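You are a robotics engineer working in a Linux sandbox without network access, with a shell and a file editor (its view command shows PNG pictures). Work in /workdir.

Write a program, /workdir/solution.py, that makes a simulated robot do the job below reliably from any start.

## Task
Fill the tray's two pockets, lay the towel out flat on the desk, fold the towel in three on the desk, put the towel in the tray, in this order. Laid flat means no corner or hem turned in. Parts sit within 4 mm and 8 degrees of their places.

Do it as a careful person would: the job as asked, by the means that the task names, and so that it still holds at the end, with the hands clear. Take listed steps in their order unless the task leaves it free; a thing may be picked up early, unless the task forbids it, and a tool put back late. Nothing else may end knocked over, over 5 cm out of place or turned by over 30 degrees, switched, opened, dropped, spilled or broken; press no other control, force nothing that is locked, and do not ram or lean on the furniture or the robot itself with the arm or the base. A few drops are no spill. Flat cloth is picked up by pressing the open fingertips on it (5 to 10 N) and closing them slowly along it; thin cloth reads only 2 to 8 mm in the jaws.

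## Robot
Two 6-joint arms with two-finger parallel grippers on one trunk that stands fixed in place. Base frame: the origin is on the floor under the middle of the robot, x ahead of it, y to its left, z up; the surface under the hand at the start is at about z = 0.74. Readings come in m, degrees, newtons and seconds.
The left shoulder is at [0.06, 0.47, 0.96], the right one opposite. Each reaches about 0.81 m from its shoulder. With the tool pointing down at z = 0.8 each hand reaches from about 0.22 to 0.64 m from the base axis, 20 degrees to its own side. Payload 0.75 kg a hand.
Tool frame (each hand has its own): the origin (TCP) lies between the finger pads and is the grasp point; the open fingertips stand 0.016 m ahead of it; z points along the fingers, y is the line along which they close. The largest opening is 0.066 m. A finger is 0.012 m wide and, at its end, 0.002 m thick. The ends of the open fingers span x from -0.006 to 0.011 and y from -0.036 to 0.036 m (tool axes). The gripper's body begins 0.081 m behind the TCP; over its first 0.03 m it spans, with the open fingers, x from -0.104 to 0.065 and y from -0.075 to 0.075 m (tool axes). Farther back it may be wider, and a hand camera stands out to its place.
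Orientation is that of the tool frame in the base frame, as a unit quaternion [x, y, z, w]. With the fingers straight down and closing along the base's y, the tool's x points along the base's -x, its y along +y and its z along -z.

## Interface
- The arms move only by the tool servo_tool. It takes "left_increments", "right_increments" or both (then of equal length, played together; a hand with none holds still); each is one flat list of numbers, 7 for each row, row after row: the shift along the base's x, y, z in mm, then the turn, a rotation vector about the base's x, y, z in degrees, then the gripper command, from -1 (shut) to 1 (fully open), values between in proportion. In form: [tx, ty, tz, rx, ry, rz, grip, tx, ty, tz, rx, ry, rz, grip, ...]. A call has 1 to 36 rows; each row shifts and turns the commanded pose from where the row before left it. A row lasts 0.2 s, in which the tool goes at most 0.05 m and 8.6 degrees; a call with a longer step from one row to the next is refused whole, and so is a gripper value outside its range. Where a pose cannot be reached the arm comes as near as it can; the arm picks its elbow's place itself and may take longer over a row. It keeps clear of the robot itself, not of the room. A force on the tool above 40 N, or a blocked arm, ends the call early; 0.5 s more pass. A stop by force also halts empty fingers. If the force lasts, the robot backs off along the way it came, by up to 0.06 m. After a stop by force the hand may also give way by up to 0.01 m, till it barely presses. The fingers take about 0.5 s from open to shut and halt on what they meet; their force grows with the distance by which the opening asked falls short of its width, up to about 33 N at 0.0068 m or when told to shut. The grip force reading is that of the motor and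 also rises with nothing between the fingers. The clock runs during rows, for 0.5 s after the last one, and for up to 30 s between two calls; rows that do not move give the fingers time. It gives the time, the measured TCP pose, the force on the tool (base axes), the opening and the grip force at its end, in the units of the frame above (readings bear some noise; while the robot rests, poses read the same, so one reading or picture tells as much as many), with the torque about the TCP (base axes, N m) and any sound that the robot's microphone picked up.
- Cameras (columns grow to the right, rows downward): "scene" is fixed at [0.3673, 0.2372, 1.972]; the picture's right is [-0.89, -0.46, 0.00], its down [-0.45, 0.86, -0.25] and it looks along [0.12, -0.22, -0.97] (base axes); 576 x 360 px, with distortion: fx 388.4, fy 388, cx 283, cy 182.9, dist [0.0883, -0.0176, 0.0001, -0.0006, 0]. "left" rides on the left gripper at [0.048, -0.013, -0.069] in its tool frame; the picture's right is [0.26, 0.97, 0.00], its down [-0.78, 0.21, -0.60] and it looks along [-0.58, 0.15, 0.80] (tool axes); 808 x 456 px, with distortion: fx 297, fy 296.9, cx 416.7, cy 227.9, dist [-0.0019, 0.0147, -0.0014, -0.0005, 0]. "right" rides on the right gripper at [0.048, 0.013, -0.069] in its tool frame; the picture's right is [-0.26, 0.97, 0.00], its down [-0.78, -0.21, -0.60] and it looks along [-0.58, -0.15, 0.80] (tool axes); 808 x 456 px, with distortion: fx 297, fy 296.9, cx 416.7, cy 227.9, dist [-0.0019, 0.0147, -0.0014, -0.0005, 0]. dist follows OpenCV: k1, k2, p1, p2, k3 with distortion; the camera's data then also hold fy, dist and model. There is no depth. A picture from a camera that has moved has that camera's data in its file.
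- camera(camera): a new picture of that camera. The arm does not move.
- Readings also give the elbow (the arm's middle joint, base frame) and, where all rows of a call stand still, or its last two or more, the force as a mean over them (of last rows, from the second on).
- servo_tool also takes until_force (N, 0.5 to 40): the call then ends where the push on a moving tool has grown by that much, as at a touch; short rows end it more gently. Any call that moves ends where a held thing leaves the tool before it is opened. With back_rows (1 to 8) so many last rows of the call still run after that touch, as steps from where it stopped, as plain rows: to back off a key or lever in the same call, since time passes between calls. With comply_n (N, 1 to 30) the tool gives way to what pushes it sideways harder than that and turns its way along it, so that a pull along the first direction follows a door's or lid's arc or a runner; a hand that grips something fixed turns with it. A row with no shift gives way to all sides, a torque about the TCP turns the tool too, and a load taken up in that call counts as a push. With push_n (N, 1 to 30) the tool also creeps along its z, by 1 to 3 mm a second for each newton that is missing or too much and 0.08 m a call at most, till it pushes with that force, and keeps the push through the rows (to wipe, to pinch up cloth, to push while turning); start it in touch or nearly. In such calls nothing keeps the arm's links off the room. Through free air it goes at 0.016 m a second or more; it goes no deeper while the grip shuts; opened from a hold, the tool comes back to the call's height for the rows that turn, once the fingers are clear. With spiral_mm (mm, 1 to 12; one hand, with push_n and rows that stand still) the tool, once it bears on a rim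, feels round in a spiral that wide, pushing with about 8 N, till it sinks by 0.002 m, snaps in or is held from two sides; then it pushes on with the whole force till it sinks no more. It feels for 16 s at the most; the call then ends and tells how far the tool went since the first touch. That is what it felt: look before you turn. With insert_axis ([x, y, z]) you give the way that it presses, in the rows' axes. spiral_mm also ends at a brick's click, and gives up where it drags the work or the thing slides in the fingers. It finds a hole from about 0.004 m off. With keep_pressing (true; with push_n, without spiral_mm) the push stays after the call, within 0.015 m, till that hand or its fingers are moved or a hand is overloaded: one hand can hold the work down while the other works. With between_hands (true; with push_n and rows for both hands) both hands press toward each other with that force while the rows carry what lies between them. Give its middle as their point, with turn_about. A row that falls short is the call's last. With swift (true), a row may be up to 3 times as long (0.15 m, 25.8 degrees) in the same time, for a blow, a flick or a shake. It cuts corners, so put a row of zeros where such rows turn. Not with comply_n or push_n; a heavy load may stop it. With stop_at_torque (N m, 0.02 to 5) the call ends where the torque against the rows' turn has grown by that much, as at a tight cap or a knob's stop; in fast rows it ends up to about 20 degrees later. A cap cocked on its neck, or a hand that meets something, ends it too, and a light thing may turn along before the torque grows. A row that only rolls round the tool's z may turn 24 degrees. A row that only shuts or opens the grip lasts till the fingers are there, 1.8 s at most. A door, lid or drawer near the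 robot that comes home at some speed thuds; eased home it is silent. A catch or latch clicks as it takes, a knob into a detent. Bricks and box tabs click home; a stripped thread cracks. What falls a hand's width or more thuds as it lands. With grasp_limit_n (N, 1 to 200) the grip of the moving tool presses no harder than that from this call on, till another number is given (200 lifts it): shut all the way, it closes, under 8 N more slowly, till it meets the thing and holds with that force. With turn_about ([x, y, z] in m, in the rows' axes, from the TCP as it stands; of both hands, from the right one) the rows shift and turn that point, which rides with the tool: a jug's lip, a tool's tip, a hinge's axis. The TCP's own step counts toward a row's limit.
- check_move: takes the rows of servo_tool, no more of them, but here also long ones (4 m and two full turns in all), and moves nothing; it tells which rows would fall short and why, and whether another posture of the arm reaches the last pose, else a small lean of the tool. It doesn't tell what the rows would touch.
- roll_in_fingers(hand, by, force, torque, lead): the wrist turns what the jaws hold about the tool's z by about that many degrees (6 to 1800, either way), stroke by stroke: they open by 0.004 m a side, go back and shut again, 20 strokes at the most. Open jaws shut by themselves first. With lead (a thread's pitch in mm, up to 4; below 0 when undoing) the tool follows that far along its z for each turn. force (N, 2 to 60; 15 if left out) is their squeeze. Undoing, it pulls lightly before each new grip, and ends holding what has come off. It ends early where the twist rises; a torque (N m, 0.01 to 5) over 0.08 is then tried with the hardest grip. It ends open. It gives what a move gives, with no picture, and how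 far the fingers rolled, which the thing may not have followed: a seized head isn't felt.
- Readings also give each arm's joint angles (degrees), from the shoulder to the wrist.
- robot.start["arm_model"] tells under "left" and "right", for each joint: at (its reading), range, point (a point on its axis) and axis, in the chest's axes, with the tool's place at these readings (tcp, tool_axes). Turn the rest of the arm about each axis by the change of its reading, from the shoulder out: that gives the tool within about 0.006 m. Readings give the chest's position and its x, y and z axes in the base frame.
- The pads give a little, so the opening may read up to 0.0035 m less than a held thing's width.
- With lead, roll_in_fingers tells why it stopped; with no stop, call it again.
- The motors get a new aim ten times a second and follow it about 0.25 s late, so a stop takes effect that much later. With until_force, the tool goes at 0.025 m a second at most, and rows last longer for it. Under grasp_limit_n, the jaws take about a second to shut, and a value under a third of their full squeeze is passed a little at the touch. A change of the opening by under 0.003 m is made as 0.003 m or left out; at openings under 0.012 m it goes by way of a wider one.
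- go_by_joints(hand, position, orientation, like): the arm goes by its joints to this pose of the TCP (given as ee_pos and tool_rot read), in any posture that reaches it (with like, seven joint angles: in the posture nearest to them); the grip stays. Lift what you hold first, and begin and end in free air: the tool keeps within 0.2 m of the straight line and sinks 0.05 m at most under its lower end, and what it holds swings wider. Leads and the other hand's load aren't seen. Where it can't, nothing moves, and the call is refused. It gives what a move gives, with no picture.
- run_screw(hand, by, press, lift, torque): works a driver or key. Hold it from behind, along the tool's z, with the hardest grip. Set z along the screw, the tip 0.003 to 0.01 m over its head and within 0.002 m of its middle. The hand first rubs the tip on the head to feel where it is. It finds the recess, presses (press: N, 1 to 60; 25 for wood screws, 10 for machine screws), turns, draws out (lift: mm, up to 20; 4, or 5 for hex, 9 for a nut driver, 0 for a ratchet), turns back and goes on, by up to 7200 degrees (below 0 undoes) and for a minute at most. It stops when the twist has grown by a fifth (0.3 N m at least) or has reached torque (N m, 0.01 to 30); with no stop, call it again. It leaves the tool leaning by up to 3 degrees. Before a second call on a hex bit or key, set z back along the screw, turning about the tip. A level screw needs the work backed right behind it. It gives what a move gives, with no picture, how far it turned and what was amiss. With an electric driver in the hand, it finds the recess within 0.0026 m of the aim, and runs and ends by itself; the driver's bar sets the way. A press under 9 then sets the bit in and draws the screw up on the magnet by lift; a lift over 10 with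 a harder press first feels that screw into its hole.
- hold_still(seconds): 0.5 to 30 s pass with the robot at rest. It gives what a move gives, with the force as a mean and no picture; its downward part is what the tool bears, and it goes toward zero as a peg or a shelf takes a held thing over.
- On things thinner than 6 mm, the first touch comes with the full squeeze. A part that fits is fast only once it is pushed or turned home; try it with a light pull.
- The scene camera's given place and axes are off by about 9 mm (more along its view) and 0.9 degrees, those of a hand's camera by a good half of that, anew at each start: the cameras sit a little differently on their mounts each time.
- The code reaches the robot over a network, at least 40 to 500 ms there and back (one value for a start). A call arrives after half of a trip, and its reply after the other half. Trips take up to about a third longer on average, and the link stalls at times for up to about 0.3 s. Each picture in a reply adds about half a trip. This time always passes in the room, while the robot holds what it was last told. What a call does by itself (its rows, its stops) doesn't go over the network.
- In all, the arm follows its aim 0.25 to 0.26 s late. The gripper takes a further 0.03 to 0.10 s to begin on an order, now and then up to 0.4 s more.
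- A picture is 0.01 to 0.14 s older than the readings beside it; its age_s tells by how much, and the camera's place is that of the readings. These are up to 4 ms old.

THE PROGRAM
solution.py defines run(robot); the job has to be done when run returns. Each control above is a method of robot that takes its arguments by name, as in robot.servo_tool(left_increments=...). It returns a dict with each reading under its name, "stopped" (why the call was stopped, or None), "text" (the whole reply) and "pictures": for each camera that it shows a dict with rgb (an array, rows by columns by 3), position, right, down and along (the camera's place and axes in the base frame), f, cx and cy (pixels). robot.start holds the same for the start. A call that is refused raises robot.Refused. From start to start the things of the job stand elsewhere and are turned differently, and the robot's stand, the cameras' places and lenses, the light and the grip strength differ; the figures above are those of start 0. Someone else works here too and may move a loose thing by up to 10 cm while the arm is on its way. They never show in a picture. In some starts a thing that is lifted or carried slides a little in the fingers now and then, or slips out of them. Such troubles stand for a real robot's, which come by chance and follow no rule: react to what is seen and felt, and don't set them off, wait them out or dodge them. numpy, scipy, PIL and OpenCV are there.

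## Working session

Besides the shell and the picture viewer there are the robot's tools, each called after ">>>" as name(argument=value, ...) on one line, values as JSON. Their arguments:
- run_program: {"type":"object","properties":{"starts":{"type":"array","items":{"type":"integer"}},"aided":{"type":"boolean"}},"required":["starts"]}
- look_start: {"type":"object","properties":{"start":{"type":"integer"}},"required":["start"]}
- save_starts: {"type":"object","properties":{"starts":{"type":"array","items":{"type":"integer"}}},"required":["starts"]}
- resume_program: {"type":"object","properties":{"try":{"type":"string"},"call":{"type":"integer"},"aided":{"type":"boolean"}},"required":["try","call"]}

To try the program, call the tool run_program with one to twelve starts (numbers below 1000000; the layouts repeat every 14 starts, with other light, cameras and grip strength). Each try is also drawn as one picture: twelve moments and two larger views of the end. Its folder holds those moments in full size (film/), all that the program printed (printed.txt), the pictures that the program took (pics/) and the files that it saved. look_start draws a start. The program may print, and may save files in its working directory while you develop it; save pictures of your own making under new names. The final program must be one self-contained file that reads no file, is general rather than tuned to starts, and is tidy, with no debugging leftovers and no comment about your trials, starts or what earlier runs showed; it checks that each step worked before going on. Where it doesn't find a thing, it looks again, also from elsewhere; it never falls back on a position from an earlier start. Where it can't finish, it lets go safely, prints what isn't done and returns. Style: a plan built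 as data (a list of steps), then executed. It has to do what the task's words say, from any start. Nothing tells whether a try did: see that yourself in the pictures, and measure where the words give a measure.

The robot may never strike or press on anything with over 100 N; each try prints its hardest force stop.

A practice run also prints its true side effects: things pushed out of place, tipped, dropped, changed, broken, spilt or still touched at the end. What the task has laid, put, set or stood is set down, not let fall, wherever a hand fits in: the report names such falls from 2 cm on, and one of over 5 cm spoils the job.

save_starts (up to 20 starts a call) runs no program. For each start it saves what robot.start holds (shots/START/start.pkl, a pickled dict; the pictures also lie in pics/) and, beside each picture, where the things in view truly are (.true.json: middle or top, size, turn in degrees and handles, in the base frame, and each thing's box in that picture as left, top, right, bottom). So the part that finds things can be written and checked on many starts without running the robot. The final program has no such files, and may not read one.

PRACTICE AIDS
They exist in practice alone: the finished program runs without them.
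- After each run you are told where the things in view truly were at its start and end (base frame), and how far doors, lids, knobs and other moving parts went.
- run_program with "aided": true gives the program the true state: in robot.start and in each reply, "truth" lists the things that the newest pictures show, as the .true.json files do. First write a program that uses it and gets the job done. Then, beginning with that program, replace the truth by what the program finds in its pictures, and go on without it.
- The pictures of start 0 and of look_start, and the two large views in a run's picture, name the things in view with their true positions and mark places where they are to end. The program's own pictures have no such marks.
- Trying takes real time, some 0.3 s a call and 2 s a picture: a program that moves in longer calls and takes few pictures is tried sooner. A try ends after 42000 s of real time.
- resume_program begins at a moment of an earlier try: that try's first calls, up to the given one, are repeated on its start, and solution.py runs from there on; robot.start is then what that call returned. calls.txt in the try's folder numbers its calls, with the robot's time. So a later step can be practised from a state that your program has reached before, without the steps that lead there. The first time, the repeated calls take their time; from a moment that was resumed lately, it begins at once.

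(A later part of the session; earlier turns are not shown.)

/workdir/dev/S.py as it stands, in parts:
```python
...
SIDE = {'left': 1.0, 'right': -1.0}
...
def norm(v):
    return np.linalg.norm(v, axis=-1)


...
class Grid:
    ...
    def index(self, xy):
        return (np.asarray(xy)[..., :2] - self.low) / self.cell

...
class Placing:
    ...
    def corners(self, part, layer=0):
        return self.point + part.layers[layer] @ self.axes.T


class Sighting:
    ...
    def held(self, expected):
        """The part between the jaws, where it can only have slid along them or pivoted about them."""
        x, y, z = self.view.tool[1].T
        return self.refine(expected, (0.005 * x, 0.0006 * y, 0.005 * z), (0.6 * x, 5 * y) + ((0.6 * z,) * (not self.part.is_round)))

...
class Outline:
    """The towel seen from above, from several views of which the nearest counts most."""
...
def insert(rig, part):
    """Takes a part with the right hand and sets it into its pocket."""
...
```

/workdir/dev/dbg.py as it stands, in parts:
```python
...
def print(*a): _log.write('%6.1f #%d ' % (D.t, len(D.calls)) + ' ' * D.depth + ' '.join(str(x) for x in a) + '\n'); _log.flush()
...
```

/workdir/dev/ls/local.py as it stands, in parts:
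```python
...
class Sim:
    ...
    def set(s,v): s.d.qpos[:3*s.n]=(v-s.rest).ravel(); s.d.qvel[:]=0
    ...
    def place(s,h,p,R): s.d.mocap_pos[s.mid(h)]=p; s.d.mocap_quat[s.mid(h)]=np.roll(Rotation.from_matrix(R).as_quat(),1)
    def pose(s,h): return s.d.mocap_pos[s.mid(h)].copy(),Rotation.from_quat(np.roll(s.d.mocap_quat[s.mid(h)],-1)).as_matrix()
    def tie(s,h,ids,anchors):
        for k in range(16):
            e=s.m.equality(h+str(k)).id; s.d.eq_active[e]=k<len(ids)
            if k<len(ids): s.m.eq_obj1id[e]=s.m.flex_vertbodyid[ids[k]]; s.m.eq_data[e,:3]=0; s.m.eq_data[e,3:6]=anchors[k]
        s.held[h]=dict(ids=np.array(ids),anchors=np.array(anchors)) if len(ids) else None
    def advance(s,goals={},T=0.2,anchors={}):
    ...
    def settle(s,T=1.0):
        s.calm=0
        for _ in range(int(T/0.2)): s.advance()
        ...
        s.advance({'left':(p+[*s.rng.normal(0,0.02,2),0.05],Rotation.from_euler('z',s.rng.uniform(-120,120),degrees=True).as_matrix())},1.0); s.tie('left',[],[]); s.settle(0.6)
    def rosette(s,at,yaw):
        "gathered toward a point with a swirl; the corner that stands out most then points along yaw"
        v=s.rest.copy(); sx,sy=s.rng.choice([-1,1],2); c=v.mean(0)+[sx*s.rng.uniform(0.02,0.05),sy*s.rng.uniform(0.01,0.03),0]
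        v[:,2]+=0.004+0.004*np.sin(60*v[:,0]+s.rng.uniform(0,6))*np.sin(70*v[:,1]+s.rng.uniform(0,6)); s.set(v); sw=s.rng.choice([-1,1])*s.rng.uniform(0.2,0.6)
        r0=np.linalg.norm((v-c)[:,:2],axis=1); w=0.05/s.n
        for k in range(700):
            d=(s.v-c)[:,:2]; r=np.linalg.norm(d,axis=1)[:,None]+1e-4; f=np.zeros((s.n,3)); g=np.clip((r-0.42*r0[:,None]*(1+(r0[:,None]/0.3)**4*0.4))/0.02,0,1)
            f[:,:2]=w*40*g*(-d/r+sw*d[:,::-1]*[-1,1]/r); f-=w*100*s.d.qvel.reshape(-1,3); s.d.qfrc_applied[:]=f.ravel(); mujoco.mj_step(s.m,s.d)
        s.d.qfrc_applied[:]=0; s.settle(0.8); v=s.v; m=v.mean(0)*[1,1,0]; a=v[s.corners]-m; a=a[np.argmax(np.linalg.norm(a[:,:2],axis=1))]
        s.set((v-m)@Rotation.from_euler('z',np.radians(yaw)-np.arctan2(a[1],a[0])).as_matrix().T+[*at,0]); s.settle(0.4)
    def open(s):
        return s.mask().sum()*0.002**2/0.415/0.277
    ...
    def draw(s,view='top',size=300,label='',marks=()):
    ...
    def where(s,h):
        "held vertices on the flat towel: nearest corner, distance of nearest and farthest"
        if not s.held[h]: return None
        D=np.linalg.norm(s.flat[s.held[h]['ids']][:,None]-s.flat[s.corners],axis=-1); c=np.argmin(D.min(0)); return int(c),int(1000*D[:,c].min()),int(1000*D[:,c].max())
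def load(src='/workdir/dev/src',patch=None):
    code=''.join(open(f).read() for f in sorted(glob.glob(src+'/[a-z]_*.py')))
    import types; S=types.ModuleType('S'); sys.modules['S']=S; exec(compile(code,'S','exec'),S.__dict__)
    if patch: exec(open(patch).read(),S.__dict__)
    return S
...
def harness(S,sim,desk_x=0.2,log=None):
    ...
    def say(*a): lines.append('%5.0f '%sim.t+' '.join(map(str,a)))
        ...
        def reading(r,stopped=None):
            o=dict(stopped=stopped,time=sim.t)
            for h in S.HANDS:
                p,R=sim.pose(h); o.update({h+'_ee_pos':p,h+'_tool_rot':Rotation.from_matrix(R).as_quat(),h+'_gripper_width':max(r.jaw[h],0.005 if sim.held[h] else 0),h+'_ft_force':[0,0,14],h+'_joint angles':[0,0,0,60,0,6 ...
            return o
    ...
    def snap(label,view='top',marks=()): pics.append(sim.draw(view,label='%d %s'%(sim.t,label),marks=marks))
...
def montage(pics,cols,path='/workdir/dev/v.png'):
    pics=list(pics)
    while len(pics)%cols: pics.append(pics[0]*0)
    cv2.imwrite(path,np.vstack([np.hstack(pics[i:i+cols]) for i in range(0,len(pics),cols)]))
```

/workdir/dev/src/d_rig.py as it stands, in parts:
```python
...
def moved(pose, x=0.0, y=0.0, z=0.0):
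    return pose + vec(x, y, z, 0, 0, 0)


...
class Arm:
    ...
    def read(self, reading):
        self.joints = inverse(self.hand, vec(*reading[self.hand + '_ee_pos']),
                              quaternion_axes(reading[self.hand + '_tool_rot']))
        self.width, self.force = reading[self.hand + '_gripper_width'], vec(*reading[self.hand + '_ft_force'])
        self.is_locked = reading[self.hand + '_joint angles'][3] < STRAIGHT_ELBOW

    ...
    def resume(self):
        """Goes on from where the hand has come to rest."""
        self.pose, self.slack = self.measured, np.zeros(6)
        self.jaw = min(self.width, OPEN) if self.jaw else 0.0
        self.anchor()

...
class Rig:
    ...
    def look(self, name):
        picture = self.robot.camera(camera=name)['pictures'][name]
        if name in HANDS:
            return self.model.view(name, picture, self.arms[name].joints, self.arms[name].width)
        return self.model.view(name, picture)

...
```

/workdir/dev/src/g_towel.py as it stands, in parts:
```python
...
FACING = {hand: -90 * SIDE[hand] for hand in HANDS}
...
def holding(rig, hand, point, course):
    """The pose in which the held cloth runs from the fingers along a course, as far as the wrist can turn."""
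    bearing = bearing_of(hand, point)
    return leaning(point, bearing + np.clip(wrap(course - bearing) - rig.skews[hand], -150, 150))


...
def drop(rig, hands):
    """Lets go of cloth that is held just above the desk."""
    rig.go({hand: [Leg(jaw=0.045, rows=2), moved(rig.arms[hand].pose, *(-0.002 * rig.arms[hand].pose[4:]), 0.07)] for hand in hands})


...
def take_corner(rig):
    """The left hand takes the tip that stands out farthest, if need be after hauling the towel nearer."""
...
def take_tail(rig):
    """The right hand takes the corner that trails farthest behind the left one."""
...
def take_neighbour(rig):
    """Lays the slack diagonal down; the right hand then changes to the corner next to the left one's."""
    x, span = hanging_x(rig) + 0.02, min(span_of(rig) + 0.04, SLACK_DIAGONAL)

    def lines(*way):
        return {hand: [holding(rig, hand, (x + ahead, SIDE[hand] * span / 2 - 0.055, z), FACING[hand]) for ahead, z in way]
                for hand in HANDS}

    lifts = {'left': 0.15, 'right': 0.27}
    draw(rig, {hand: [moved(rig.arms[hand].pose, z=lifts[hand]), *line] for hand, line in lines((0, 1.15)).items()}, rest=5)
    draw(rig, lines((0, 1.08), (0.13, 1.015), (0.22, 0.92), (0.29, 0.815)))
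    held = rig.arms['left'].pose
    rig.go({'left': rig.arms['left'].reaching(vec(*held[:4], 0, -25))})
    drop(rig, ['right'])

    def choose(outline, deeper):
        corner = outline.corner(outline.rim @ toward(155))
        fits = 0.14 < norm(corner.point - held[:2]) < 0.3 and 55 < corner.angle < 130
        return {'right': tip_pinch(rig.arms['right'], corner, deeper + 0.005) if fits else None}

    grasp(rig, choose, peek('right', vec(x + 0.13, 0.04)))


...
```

View /workdir/dev/v.png

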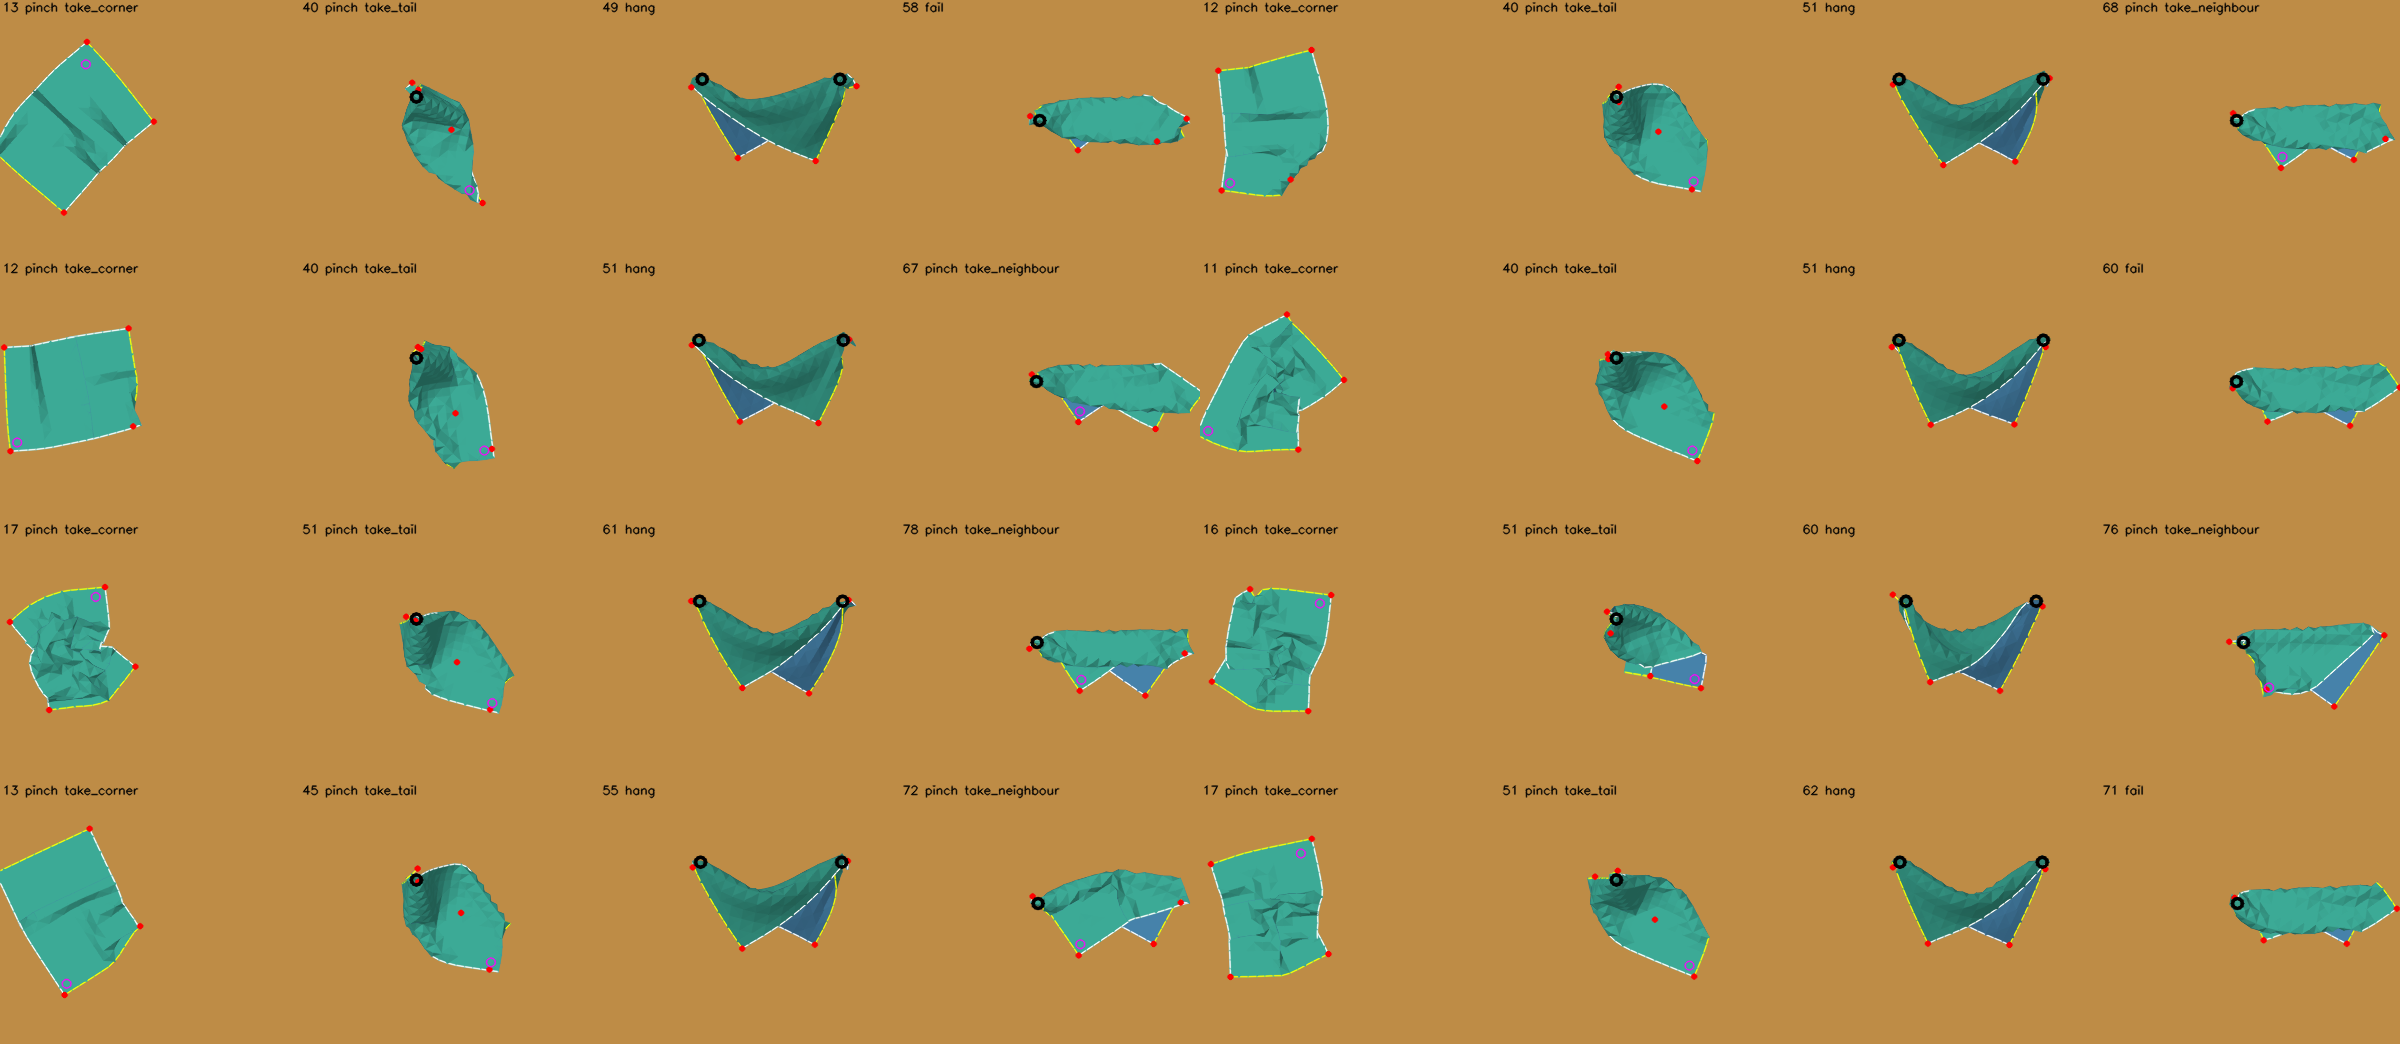

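```bash
cd /workdir/dev/ls; cat >> local.py <<'E'
def save(rig):
    s=rig.sim; return pickle.dumps(dict(p=s.p,qpos=s.d.qpos.copy(),held=copy.deepcopy(s.held),poses={h:s.pose(h) for h in s.held},skews=dict(rig.skews),jaw=dict(rig.robot.jaw)))
def restore(S,blob,seed=0,desk_x=0.2):
    b=pickle.loads(blob); s=Sim(seed,**b['p']); rig=harness(S,s,desk_x); s.d.qpos[:]=b['qpos']; rig.skews.update(b['skews']); r=rig.robot
    for h,x in b['held'].items():
        s.place(h,*b['poses'][h]); r.cmd[h]=b['poses'][h]; r.jaw[h]=b['jaw'][h]
        if x: s.tie(h,x['ids'],x['anchors']); s.held[h]=x
    for h,a in rig.arms.items(): a.read(r.reading()); a.jaw=b['jaw'][h]; a.resume()
    s.calm=0; rig.towel=S.Outline(rig.model,[rig.look('scene')]); return rig
def exposure(s,c):
    "how far around corner c the towel lies single and flat"
    v=s.v; k=s.corners[c]; h=np.linalg.norm((v-v[k])[:,:2],axis=1); f=np.linalg.norm(s.flat-s.flat[k],axis=1)
    bad=f>h+0.025; return h[bad].min() if bad.any() else 0.5
def neighbour(s,h='left'):
    return {0:1,1:0,2:3,3:2}[s.where(h)[0]]
E
cat > mkdiag.py <<'E'
from local import *
S=load(); out=[]
for seed in eval(sys.argv[1]):
    rng=np.random.default_rng(seed); sim=Sim(seed,young=float(np.exp(rng.uniform(np.log(2e3),np.log(3e4)))),shear=rng.uniform(2,7),mucloth=rng.uniform(0.6,1.2),mu=rng.uniform(0.4,0.9)); sim.rosette((0.54,0.31),-10-seed*17%50); rig=harness(S,sim)
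    try: S.take_corner(rig); S.take_tail(rig)
    except S.Trouble as e: print(seed,e); continue
    pickle.dump(save(rig),open(f'st/tail{seed}.pkl','wb')); print(seed,rig.lines[-1])
E
mkdir -p st; (timeout 500 python3 mkdiag.py "range(0,5)" & timeout 500 python3 mkdiag.py "range(5,10)"; wait)
cat > t4.py <<'E'
from local import *
from multiprocessing import Pool
V=eval(sys.argv[1])
def job(f):
    S=load(); blob=pickle.load(open(f,'rb')); out=[]; hangs={}
    for span,way in V:
        def lines(rig,*way): return {h:[S.holding(rig,h,(0.27+a,S.SIDE[h]*span/2-0.055,z if h=='left' else zr),S.FACING[h]) for a,z,zr in way] for h in S.HANDS}
        if span not in hangs:
            rig=restore(S,blob); lifts={'left':0.15,'right':0.27}
            S.draw(rig,{h:[S.moved(rig.arms[h].pose,z=lifts[h]),*l] for h,l in lines(rig,(0,1.15,1.15)).items()},rest=5); hangs[span]=save(rig)
        rig=restore(S,hangs[span]); s=rig.sim
        try: S.draw(rig,lines(rig,*[(w+w[-1:])[:3] for w in way])); S.drop(rig,['right'])
        except S.Trouble: pass
        b=neighbour(s); e=exposure(s,b); B=s.v[s.corners[b]]; r=np.linalg.norm(B[:2]-[0.06,-0.47]); out.append((e,r,s.draw(size=230,label='%.3f reach %.2f'%(e,r))))
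    return out
if __name__=='__main__':
    R=Pool(2).map(job,sorted(glob.glob('st/tail*.pkl'))[:8],1)
    for k,v in enumerate(V): print(v,np.array([r[k][0] for r in R]),np.max([r[k][1] for r in R]).round(3))
    montage([r[k][2] for k in range(len(V)) for r in R],len(R))
E
timeout 400 python3 t4.py "[(0.385,[(0,1.08),(0.13,1.015),(0.22,0.92),(0.29,0.815)]),(0.385,[(0,1.03),(0.08,0.98),(0.22,0.88),(0.37,0.815)]),(0.385,[(0,1.03),(0.08,0.98),(0.2,0.9),(0.34,0.88,0.815)]),(0.385,[(0,1.0),(0.14,0.86),(0.22,0.815),(0.36,0.815)]),(0.41,[(0,1.03),(0.08,0.98),(0.22,0.88),(0.35,0.815)])]"
```

```text
5    45   holds (0, 23, 46) (2, 23, 46) limit 0.429
6    50   holds (3, 32, 46) (1, 23, 46) limit 0.429
7    56   holds (1, 23, 69) (3, 23, 46) limit 0.427
8    55   holds (1, 32, 46) (2, 115, 138) limit 0.407
9    51   holds (2, 23, 46) (0, 23, 46) limit 0.433
0    49   holds (0, 23, 46) (2, 23, 46) limit 0.433
1    52   holds (1, 0, 51) (3, 23, 46) limit 0.415
2    45   holds (2, 23, 46) (0, 0, 69) limit 0.415
3    57   holds (3, 23, 46) (1, 23, 46) limit 0.429
4    87   holds (2, 32, 46) (0, 0, 69) limit 0.420
(0.385, [(0, 1.08), (0.13, 1.015), (0.22, 0.92), (0.29, 0.815)]) [0.041 0.027 0.075 0.001 0.064 0.073 0.015 0.01 ] 0.661
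(0.385, [(0, 1.03), (0.08, 0.98), (0.22, 0.88), (0.37, 0.815)]) [0.084 0.143 0.064 0.007 0.095 0.079 0.063 0.011] 0.678
(0.385, [(0, 1.03), (0.08, 0.98), (0.2, 0.9), (0.34, 0.88, 0.815)]) [0.069 0.099 0.06  0.01  0.09  0.103 0.072 0.004] 0.702
(0.385, [(0, 1.0), (0.14, 0.86), (0.22, 0.815), (0.36, 0.815)]) [0.09  0.143 0.069 0.004 0.104 0.091 0.064 0.009] 0.671
(0.41, [(0, 1.03), (0.08, 0.98), (0.22, 0.88), (0.35, 0.815)]) [0.077 0.143 0.063 0.006 0.098 0.082 0.067 0.019] 0.671
```

View /workdir/dev/v.png

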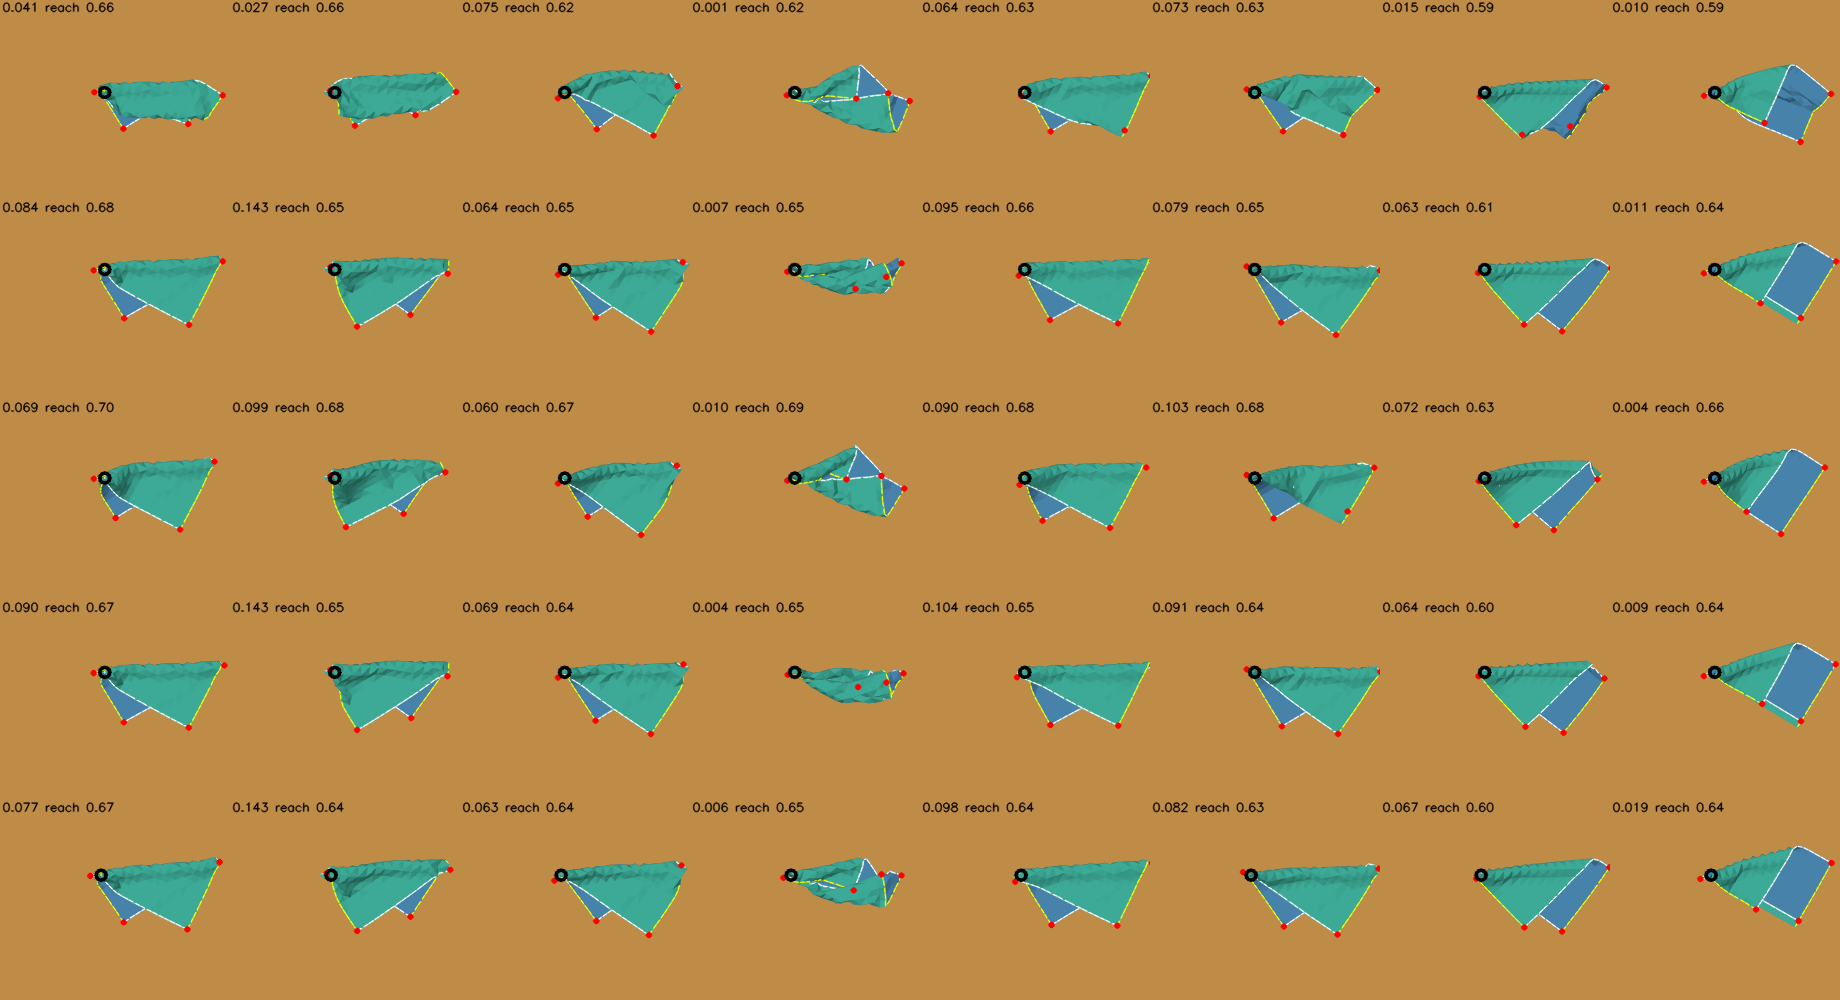

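```bash
cd /workdir && python3 - <<'E'
import sys; sys.path.insert(0,'dev'); from sub import sub
sub('g_towel.py',[("lines((0, 1.08), (0.13, 1.015), (0.22, 0.92), (0.29, 0.815))","lines((0, 1.02), (0.07, 0.96), (0.21, 0.84), (0.35, 0.815))")])
s=open('dev/ls/local.py').read()
a=s.index("    def rosette("); b=s.index("    def open(s):")
s=s[:a]+'''    def rosette(s,at,yaw):
        "hung from a point off the middle, let down with its lowest corner trailing, and wound in; that corner then points along yaw"
        u=s.rng.uniform; sy=s.rng.choice([-1,1]); v=s.rest.copy(); k=np.argmin(np.linalg.norm(s.flat-[0.2075+u(0.04,0.07),0.1385+sy*u(0.02,0.05)],axis=1)); p=v[k].copy()
        A=s.corners[0 if sy>0 else 1]; out=(p-v[A])/np.linalg.norm(p-v[A]); s.set(v); s.place('left',p,np.eye(3)); s.tie('left',[k],[[0,0,0]]); s.calm=0; I=np.eye(3)
        s.advance({'left':(p+[0,0,0.33],I)},1.0); s.advance({},0.4); s.advance({'left':(p+0.12*out+[0,0,0.2],I)},0.6); a0=u(0,6.3); sw=s.rng.choice([-1,1])
        for i in range(1,9): s.advance({'left':(p+0.12*out+[0.045*np.cos(a0+sw*i)*(1-i/9),0.045*np.sin(a0+sw*i)*(1-i/9),0.2-0.021*i],I)},0.15)
        s.tie('left',[],[]); s.settle(0.8); v=s.v; m=v.mean(0)*[1,1,0]; a=v[s.corners]-m; a=a[np.argmax(np.linalg.norm(a[:,:2],axis=1))]
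        s.set((v-m)@Rotation.from_euler('z',np.radians(yaw)-np.arctan2(a[1],a[0])).as_matrix().T+[*at,0]); s.settle(0.4)
'''+s[b:]
s+='''
def randsim(seed):
    rng=np.random.default_rng(seed); return Sim(seed,young=float(np.exp(rng.uniform(np.log(2e3),np.log(3e4)))),shear=rng.uniform(2,7),mucloth=rng.uniform(0.6,1.2),mu=rng.uniform(0.4,0.9))
'''
open('dev/ls/local.py','w').write(s)
E
cd dev/ls; cat > t3.py <<'E'
from local import *
from multiprocessing import Pool
def job(seed):
    S=load(patch=sys.argv[2] if len(sys.argv)>2 else None)
    t=time.time(); sim=randsim(seed); sim.rosette((0.54,0.31),-10-seed*17%50)
    rig=harness(S,sim); top=sim.v[:,2].max(); op=sim.open(); draw=S.draw
    def d2(rig,lines,step=0.045,rest=0):
        draw(rig,lines,step,rest)
        if rest: rig.snap('hang','front')
    S.draw=d2
    try:
        for f in (S.take_corner,S.take_tail,S.take_neighbour): rig.stack[:]=[f.__name__]; f(rig)
    except S.Trouble as e: rig.say(e); rig.snap('fail')
    print(seed,'top %.3f open %.2f'%(top,op),' |'.join(rig.lines),'real %.0f'%(time.time()-t),flush=True); return [cv2.resize(p,None,fx=0.75,fy=0.75,interpolation=3) for p in (rig.pics+[rig.pics[0]*0]*6)[:5]]
if __name__=='__main__': montage(sum(Pool(2).map(job,eval(sys.argv[1]),1),[]),10)
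E
timeout 550 python3 t3.py "range(12)"
```

```text
0 top 0.834 open 0.38    19   holds (2, 23, 161) None limit 9.000 |   39 the towel offers no hold where one is needed real 22
1 top 0.819 open 0.33    20   holds (3, 23, 163) None limit 9.000 |   42 the towel offers no hold where one is needed real 24
2 top 0.811 open 0.34    19   holds (2, 23, 103) None limit 9.000 |   48   holds (2, 23, 103) (0, 23, 92) limit 0.355 |   63 the towel offers no hold where one is needed real 33
3 top 0.819 open 0.37    20   holds (0, 23, 46) None limit 9.000 |   47   holds (0, 23, 46) (2, 23, 46) limit 0.429 |   75   holds (0, 23, 46) (1, 23, 51) limit 0.212 real 32
4 top 0.852 open 0.35    20   holds (2, 32, 138) None limit 9.000 |   38 the towel offers no hold where one is needed real 24
5 top 0.802 open 0.35    21   holds (2, 23, 230) None limit 9.000 |   42 the towel offers no hold where one is needed real 24
6 top 0.837 open 0.37    21   holds (1, 23, 51) None limit 9.000 |   49   holds (1, 23, 51) (3, 51, 92) limit 0.382 |   77   holds (1, 23, 51) (0, 32, 46) limit 0.189 real 33
7 top 0.832 open 0.36    19   holds (2, 72, 115) None limit 9.000 |   49   holds (2, 72, 115) (0, 23, 69) limit 0.363 |   77   holds (2, 72, 115) (3, 32, 46) limit 0.223 real 33
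8 top 0.843 open 0.30    21   holds (0, 23, 51) None limit 9.000 |   49   holds (0, 23, 51) (2, 32, 46) limit 0.415 |   77   holds (0, 23, 51) (1, 23, 51) limit 0.235 real 32
9 top 0.793 open 0.43    24   holds (1, 23, 32) None limit 9.000 |   59   holds (1, 23, 32) (3, 23, 46) limit 0.433 |   87   holds (1, 23, 32) (0, 23, 32) limit 0.235 real 46
10 top 0.836 open 0.31    24   holds (0, 23, 46) None limit 9.000 |   59   holds (0, 23, 46) (2, 32, 161) limit 0.407 |   87   holds (0, 23, 46) (1, 23, 51) limit 0.212 real 44
11 top 0.843 open 0.38    20   holds (3, 69, 117) None limit 9.000 |   52   holds (3, 69, 117) (1, 0, 115) limit 0.314 |   81   holds (3, 69, 117) (2, 32, 51) limit 0.201 real 43
```

View /workdir/dev/v.png

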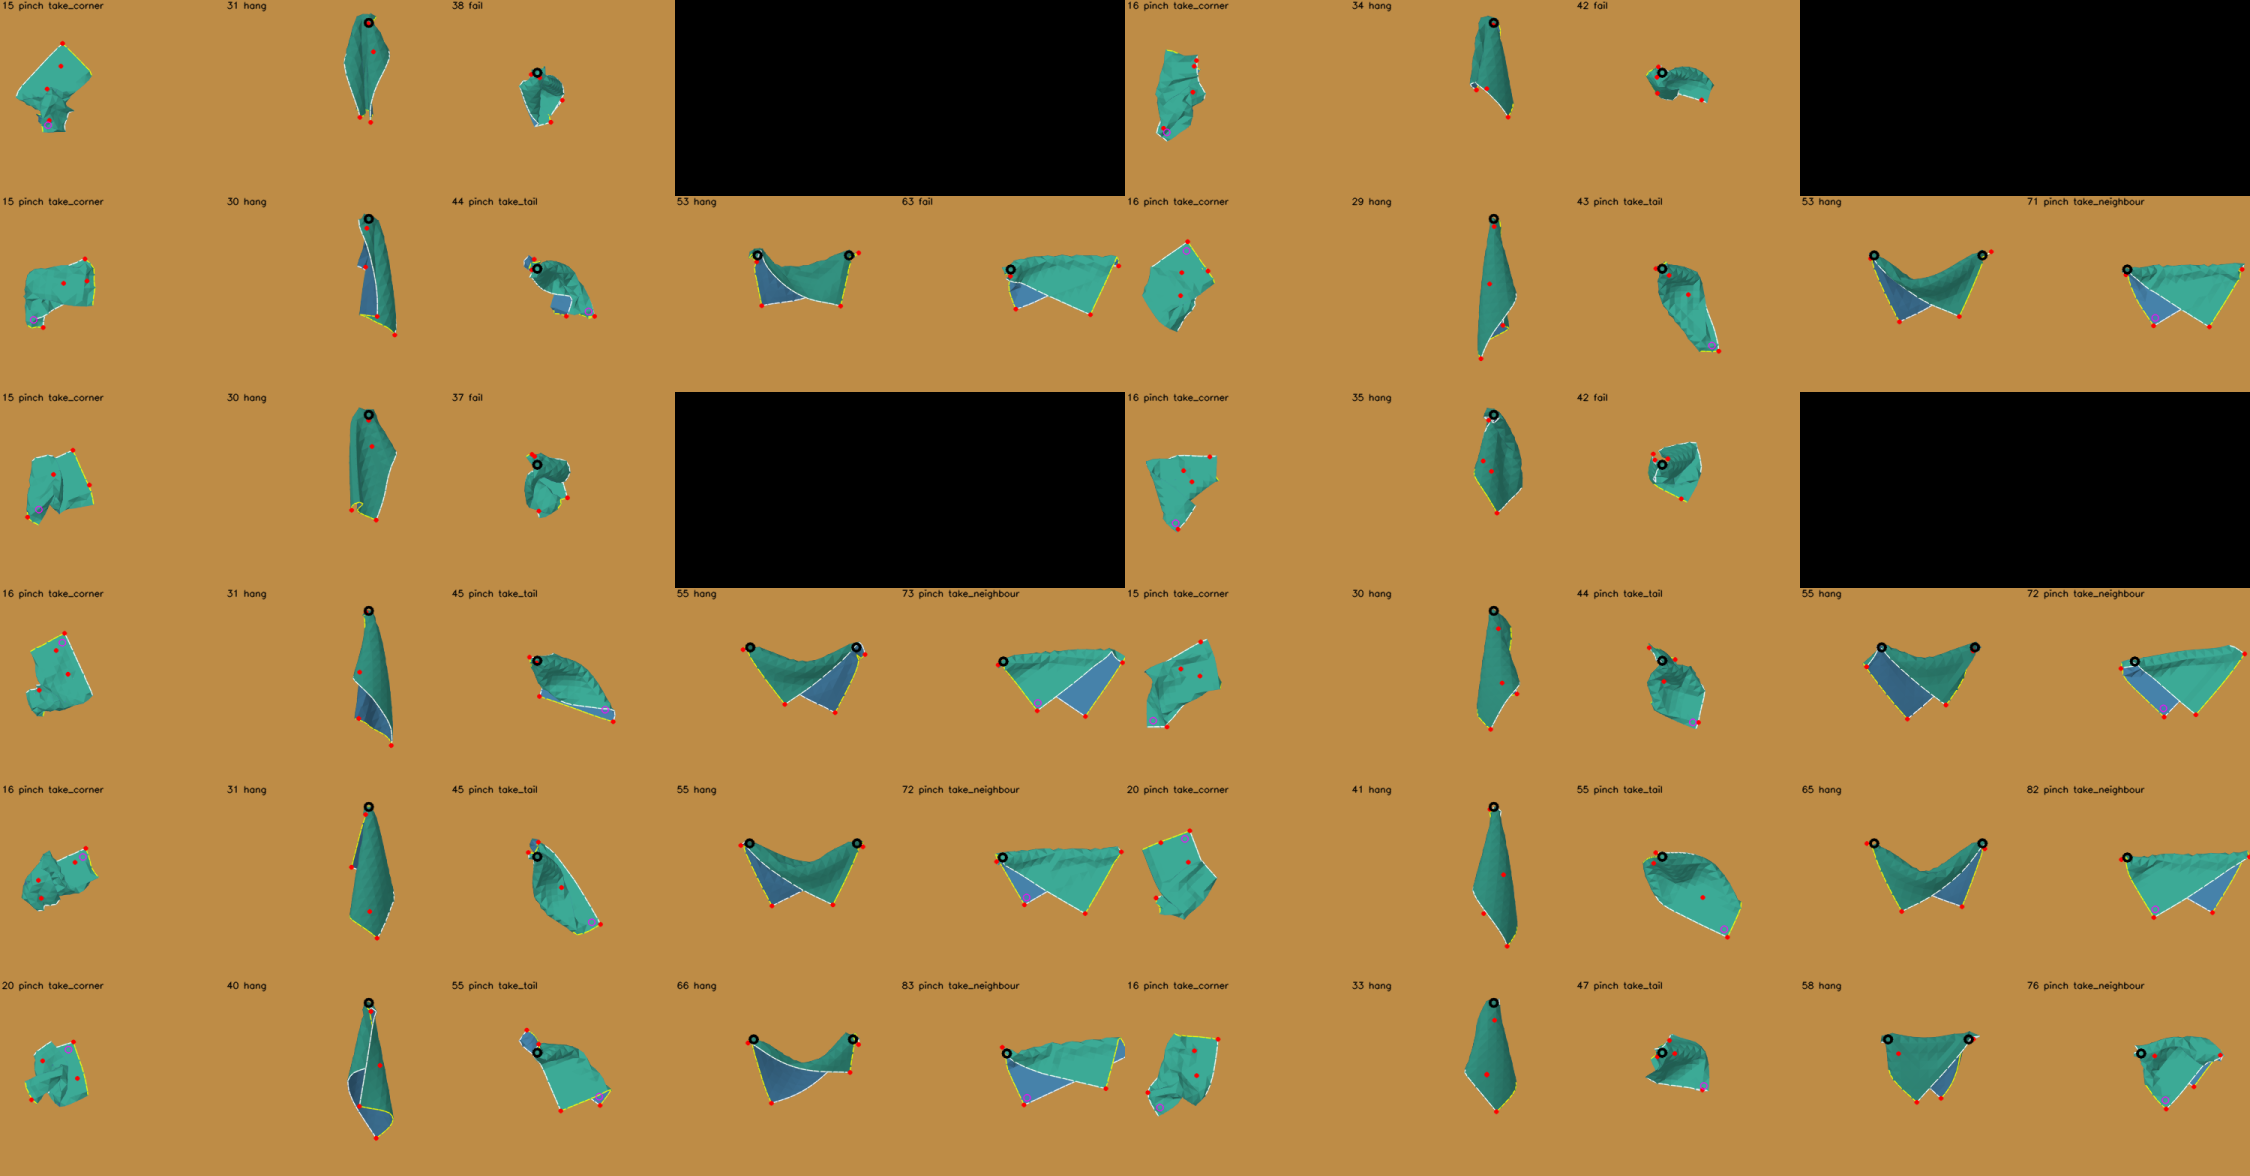

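```bash
cd /workdir; wc -l dev/src/*.py; ls dev dev/ls
```

```text
  192 dev/src/a_geometry.py
  348 dev/src/b_model.py
  204 dev/src/c_parts_sight.py
   98 dev/src/c_towel_sight.py
  255 dev/src/d_rig.py
  315 dev/src/e_parts.py
  477 dev/src/g_towel.py
   71 dev/src/z_plan.py
 1960 total
dev:
S.py
cl.py
dbg.py
ds.py
e1.py
e2.py
e3.py
e4.py
e5.py
e6.py
e7.py
first.py
fit.py
fit1.pkl
fit2.pkl
fit3.py
fit4.py
fitv.py
fr.py
gm.py
lg.py
lib0.py
ls
lv.py
m_left_a.png
m_left_b.png
m_right_a.png
m_right_b.png
m_scene_a.png
m_scene_b.png
mk.py
mock.py
mock2.py
mont.py
om.py
om2.py
ov.py
pairs.py
pc.py
pm.py
rp.py
runmock.py
sm.py
src
src_014
src_015
src_017
sub.py
t1.py
t2.py
t20.py
t21.py
t22.py
t23.py
t24.py
t25.py
t26.py
t27.py
t28.py
t29.py
t3.py
t30.py
t4.py
t5.py
t6.py
t7.py
t8.py
v.png
v1.png
v2.png
x1.py
x2.py
x3.py
x_unlock.py

dev/ls:
MUJOCO_LOG.TXT
cloth.py
local.py
mkdiag.py
st
t0.py
t1.py
t2.py
t3.py
t4.py
```

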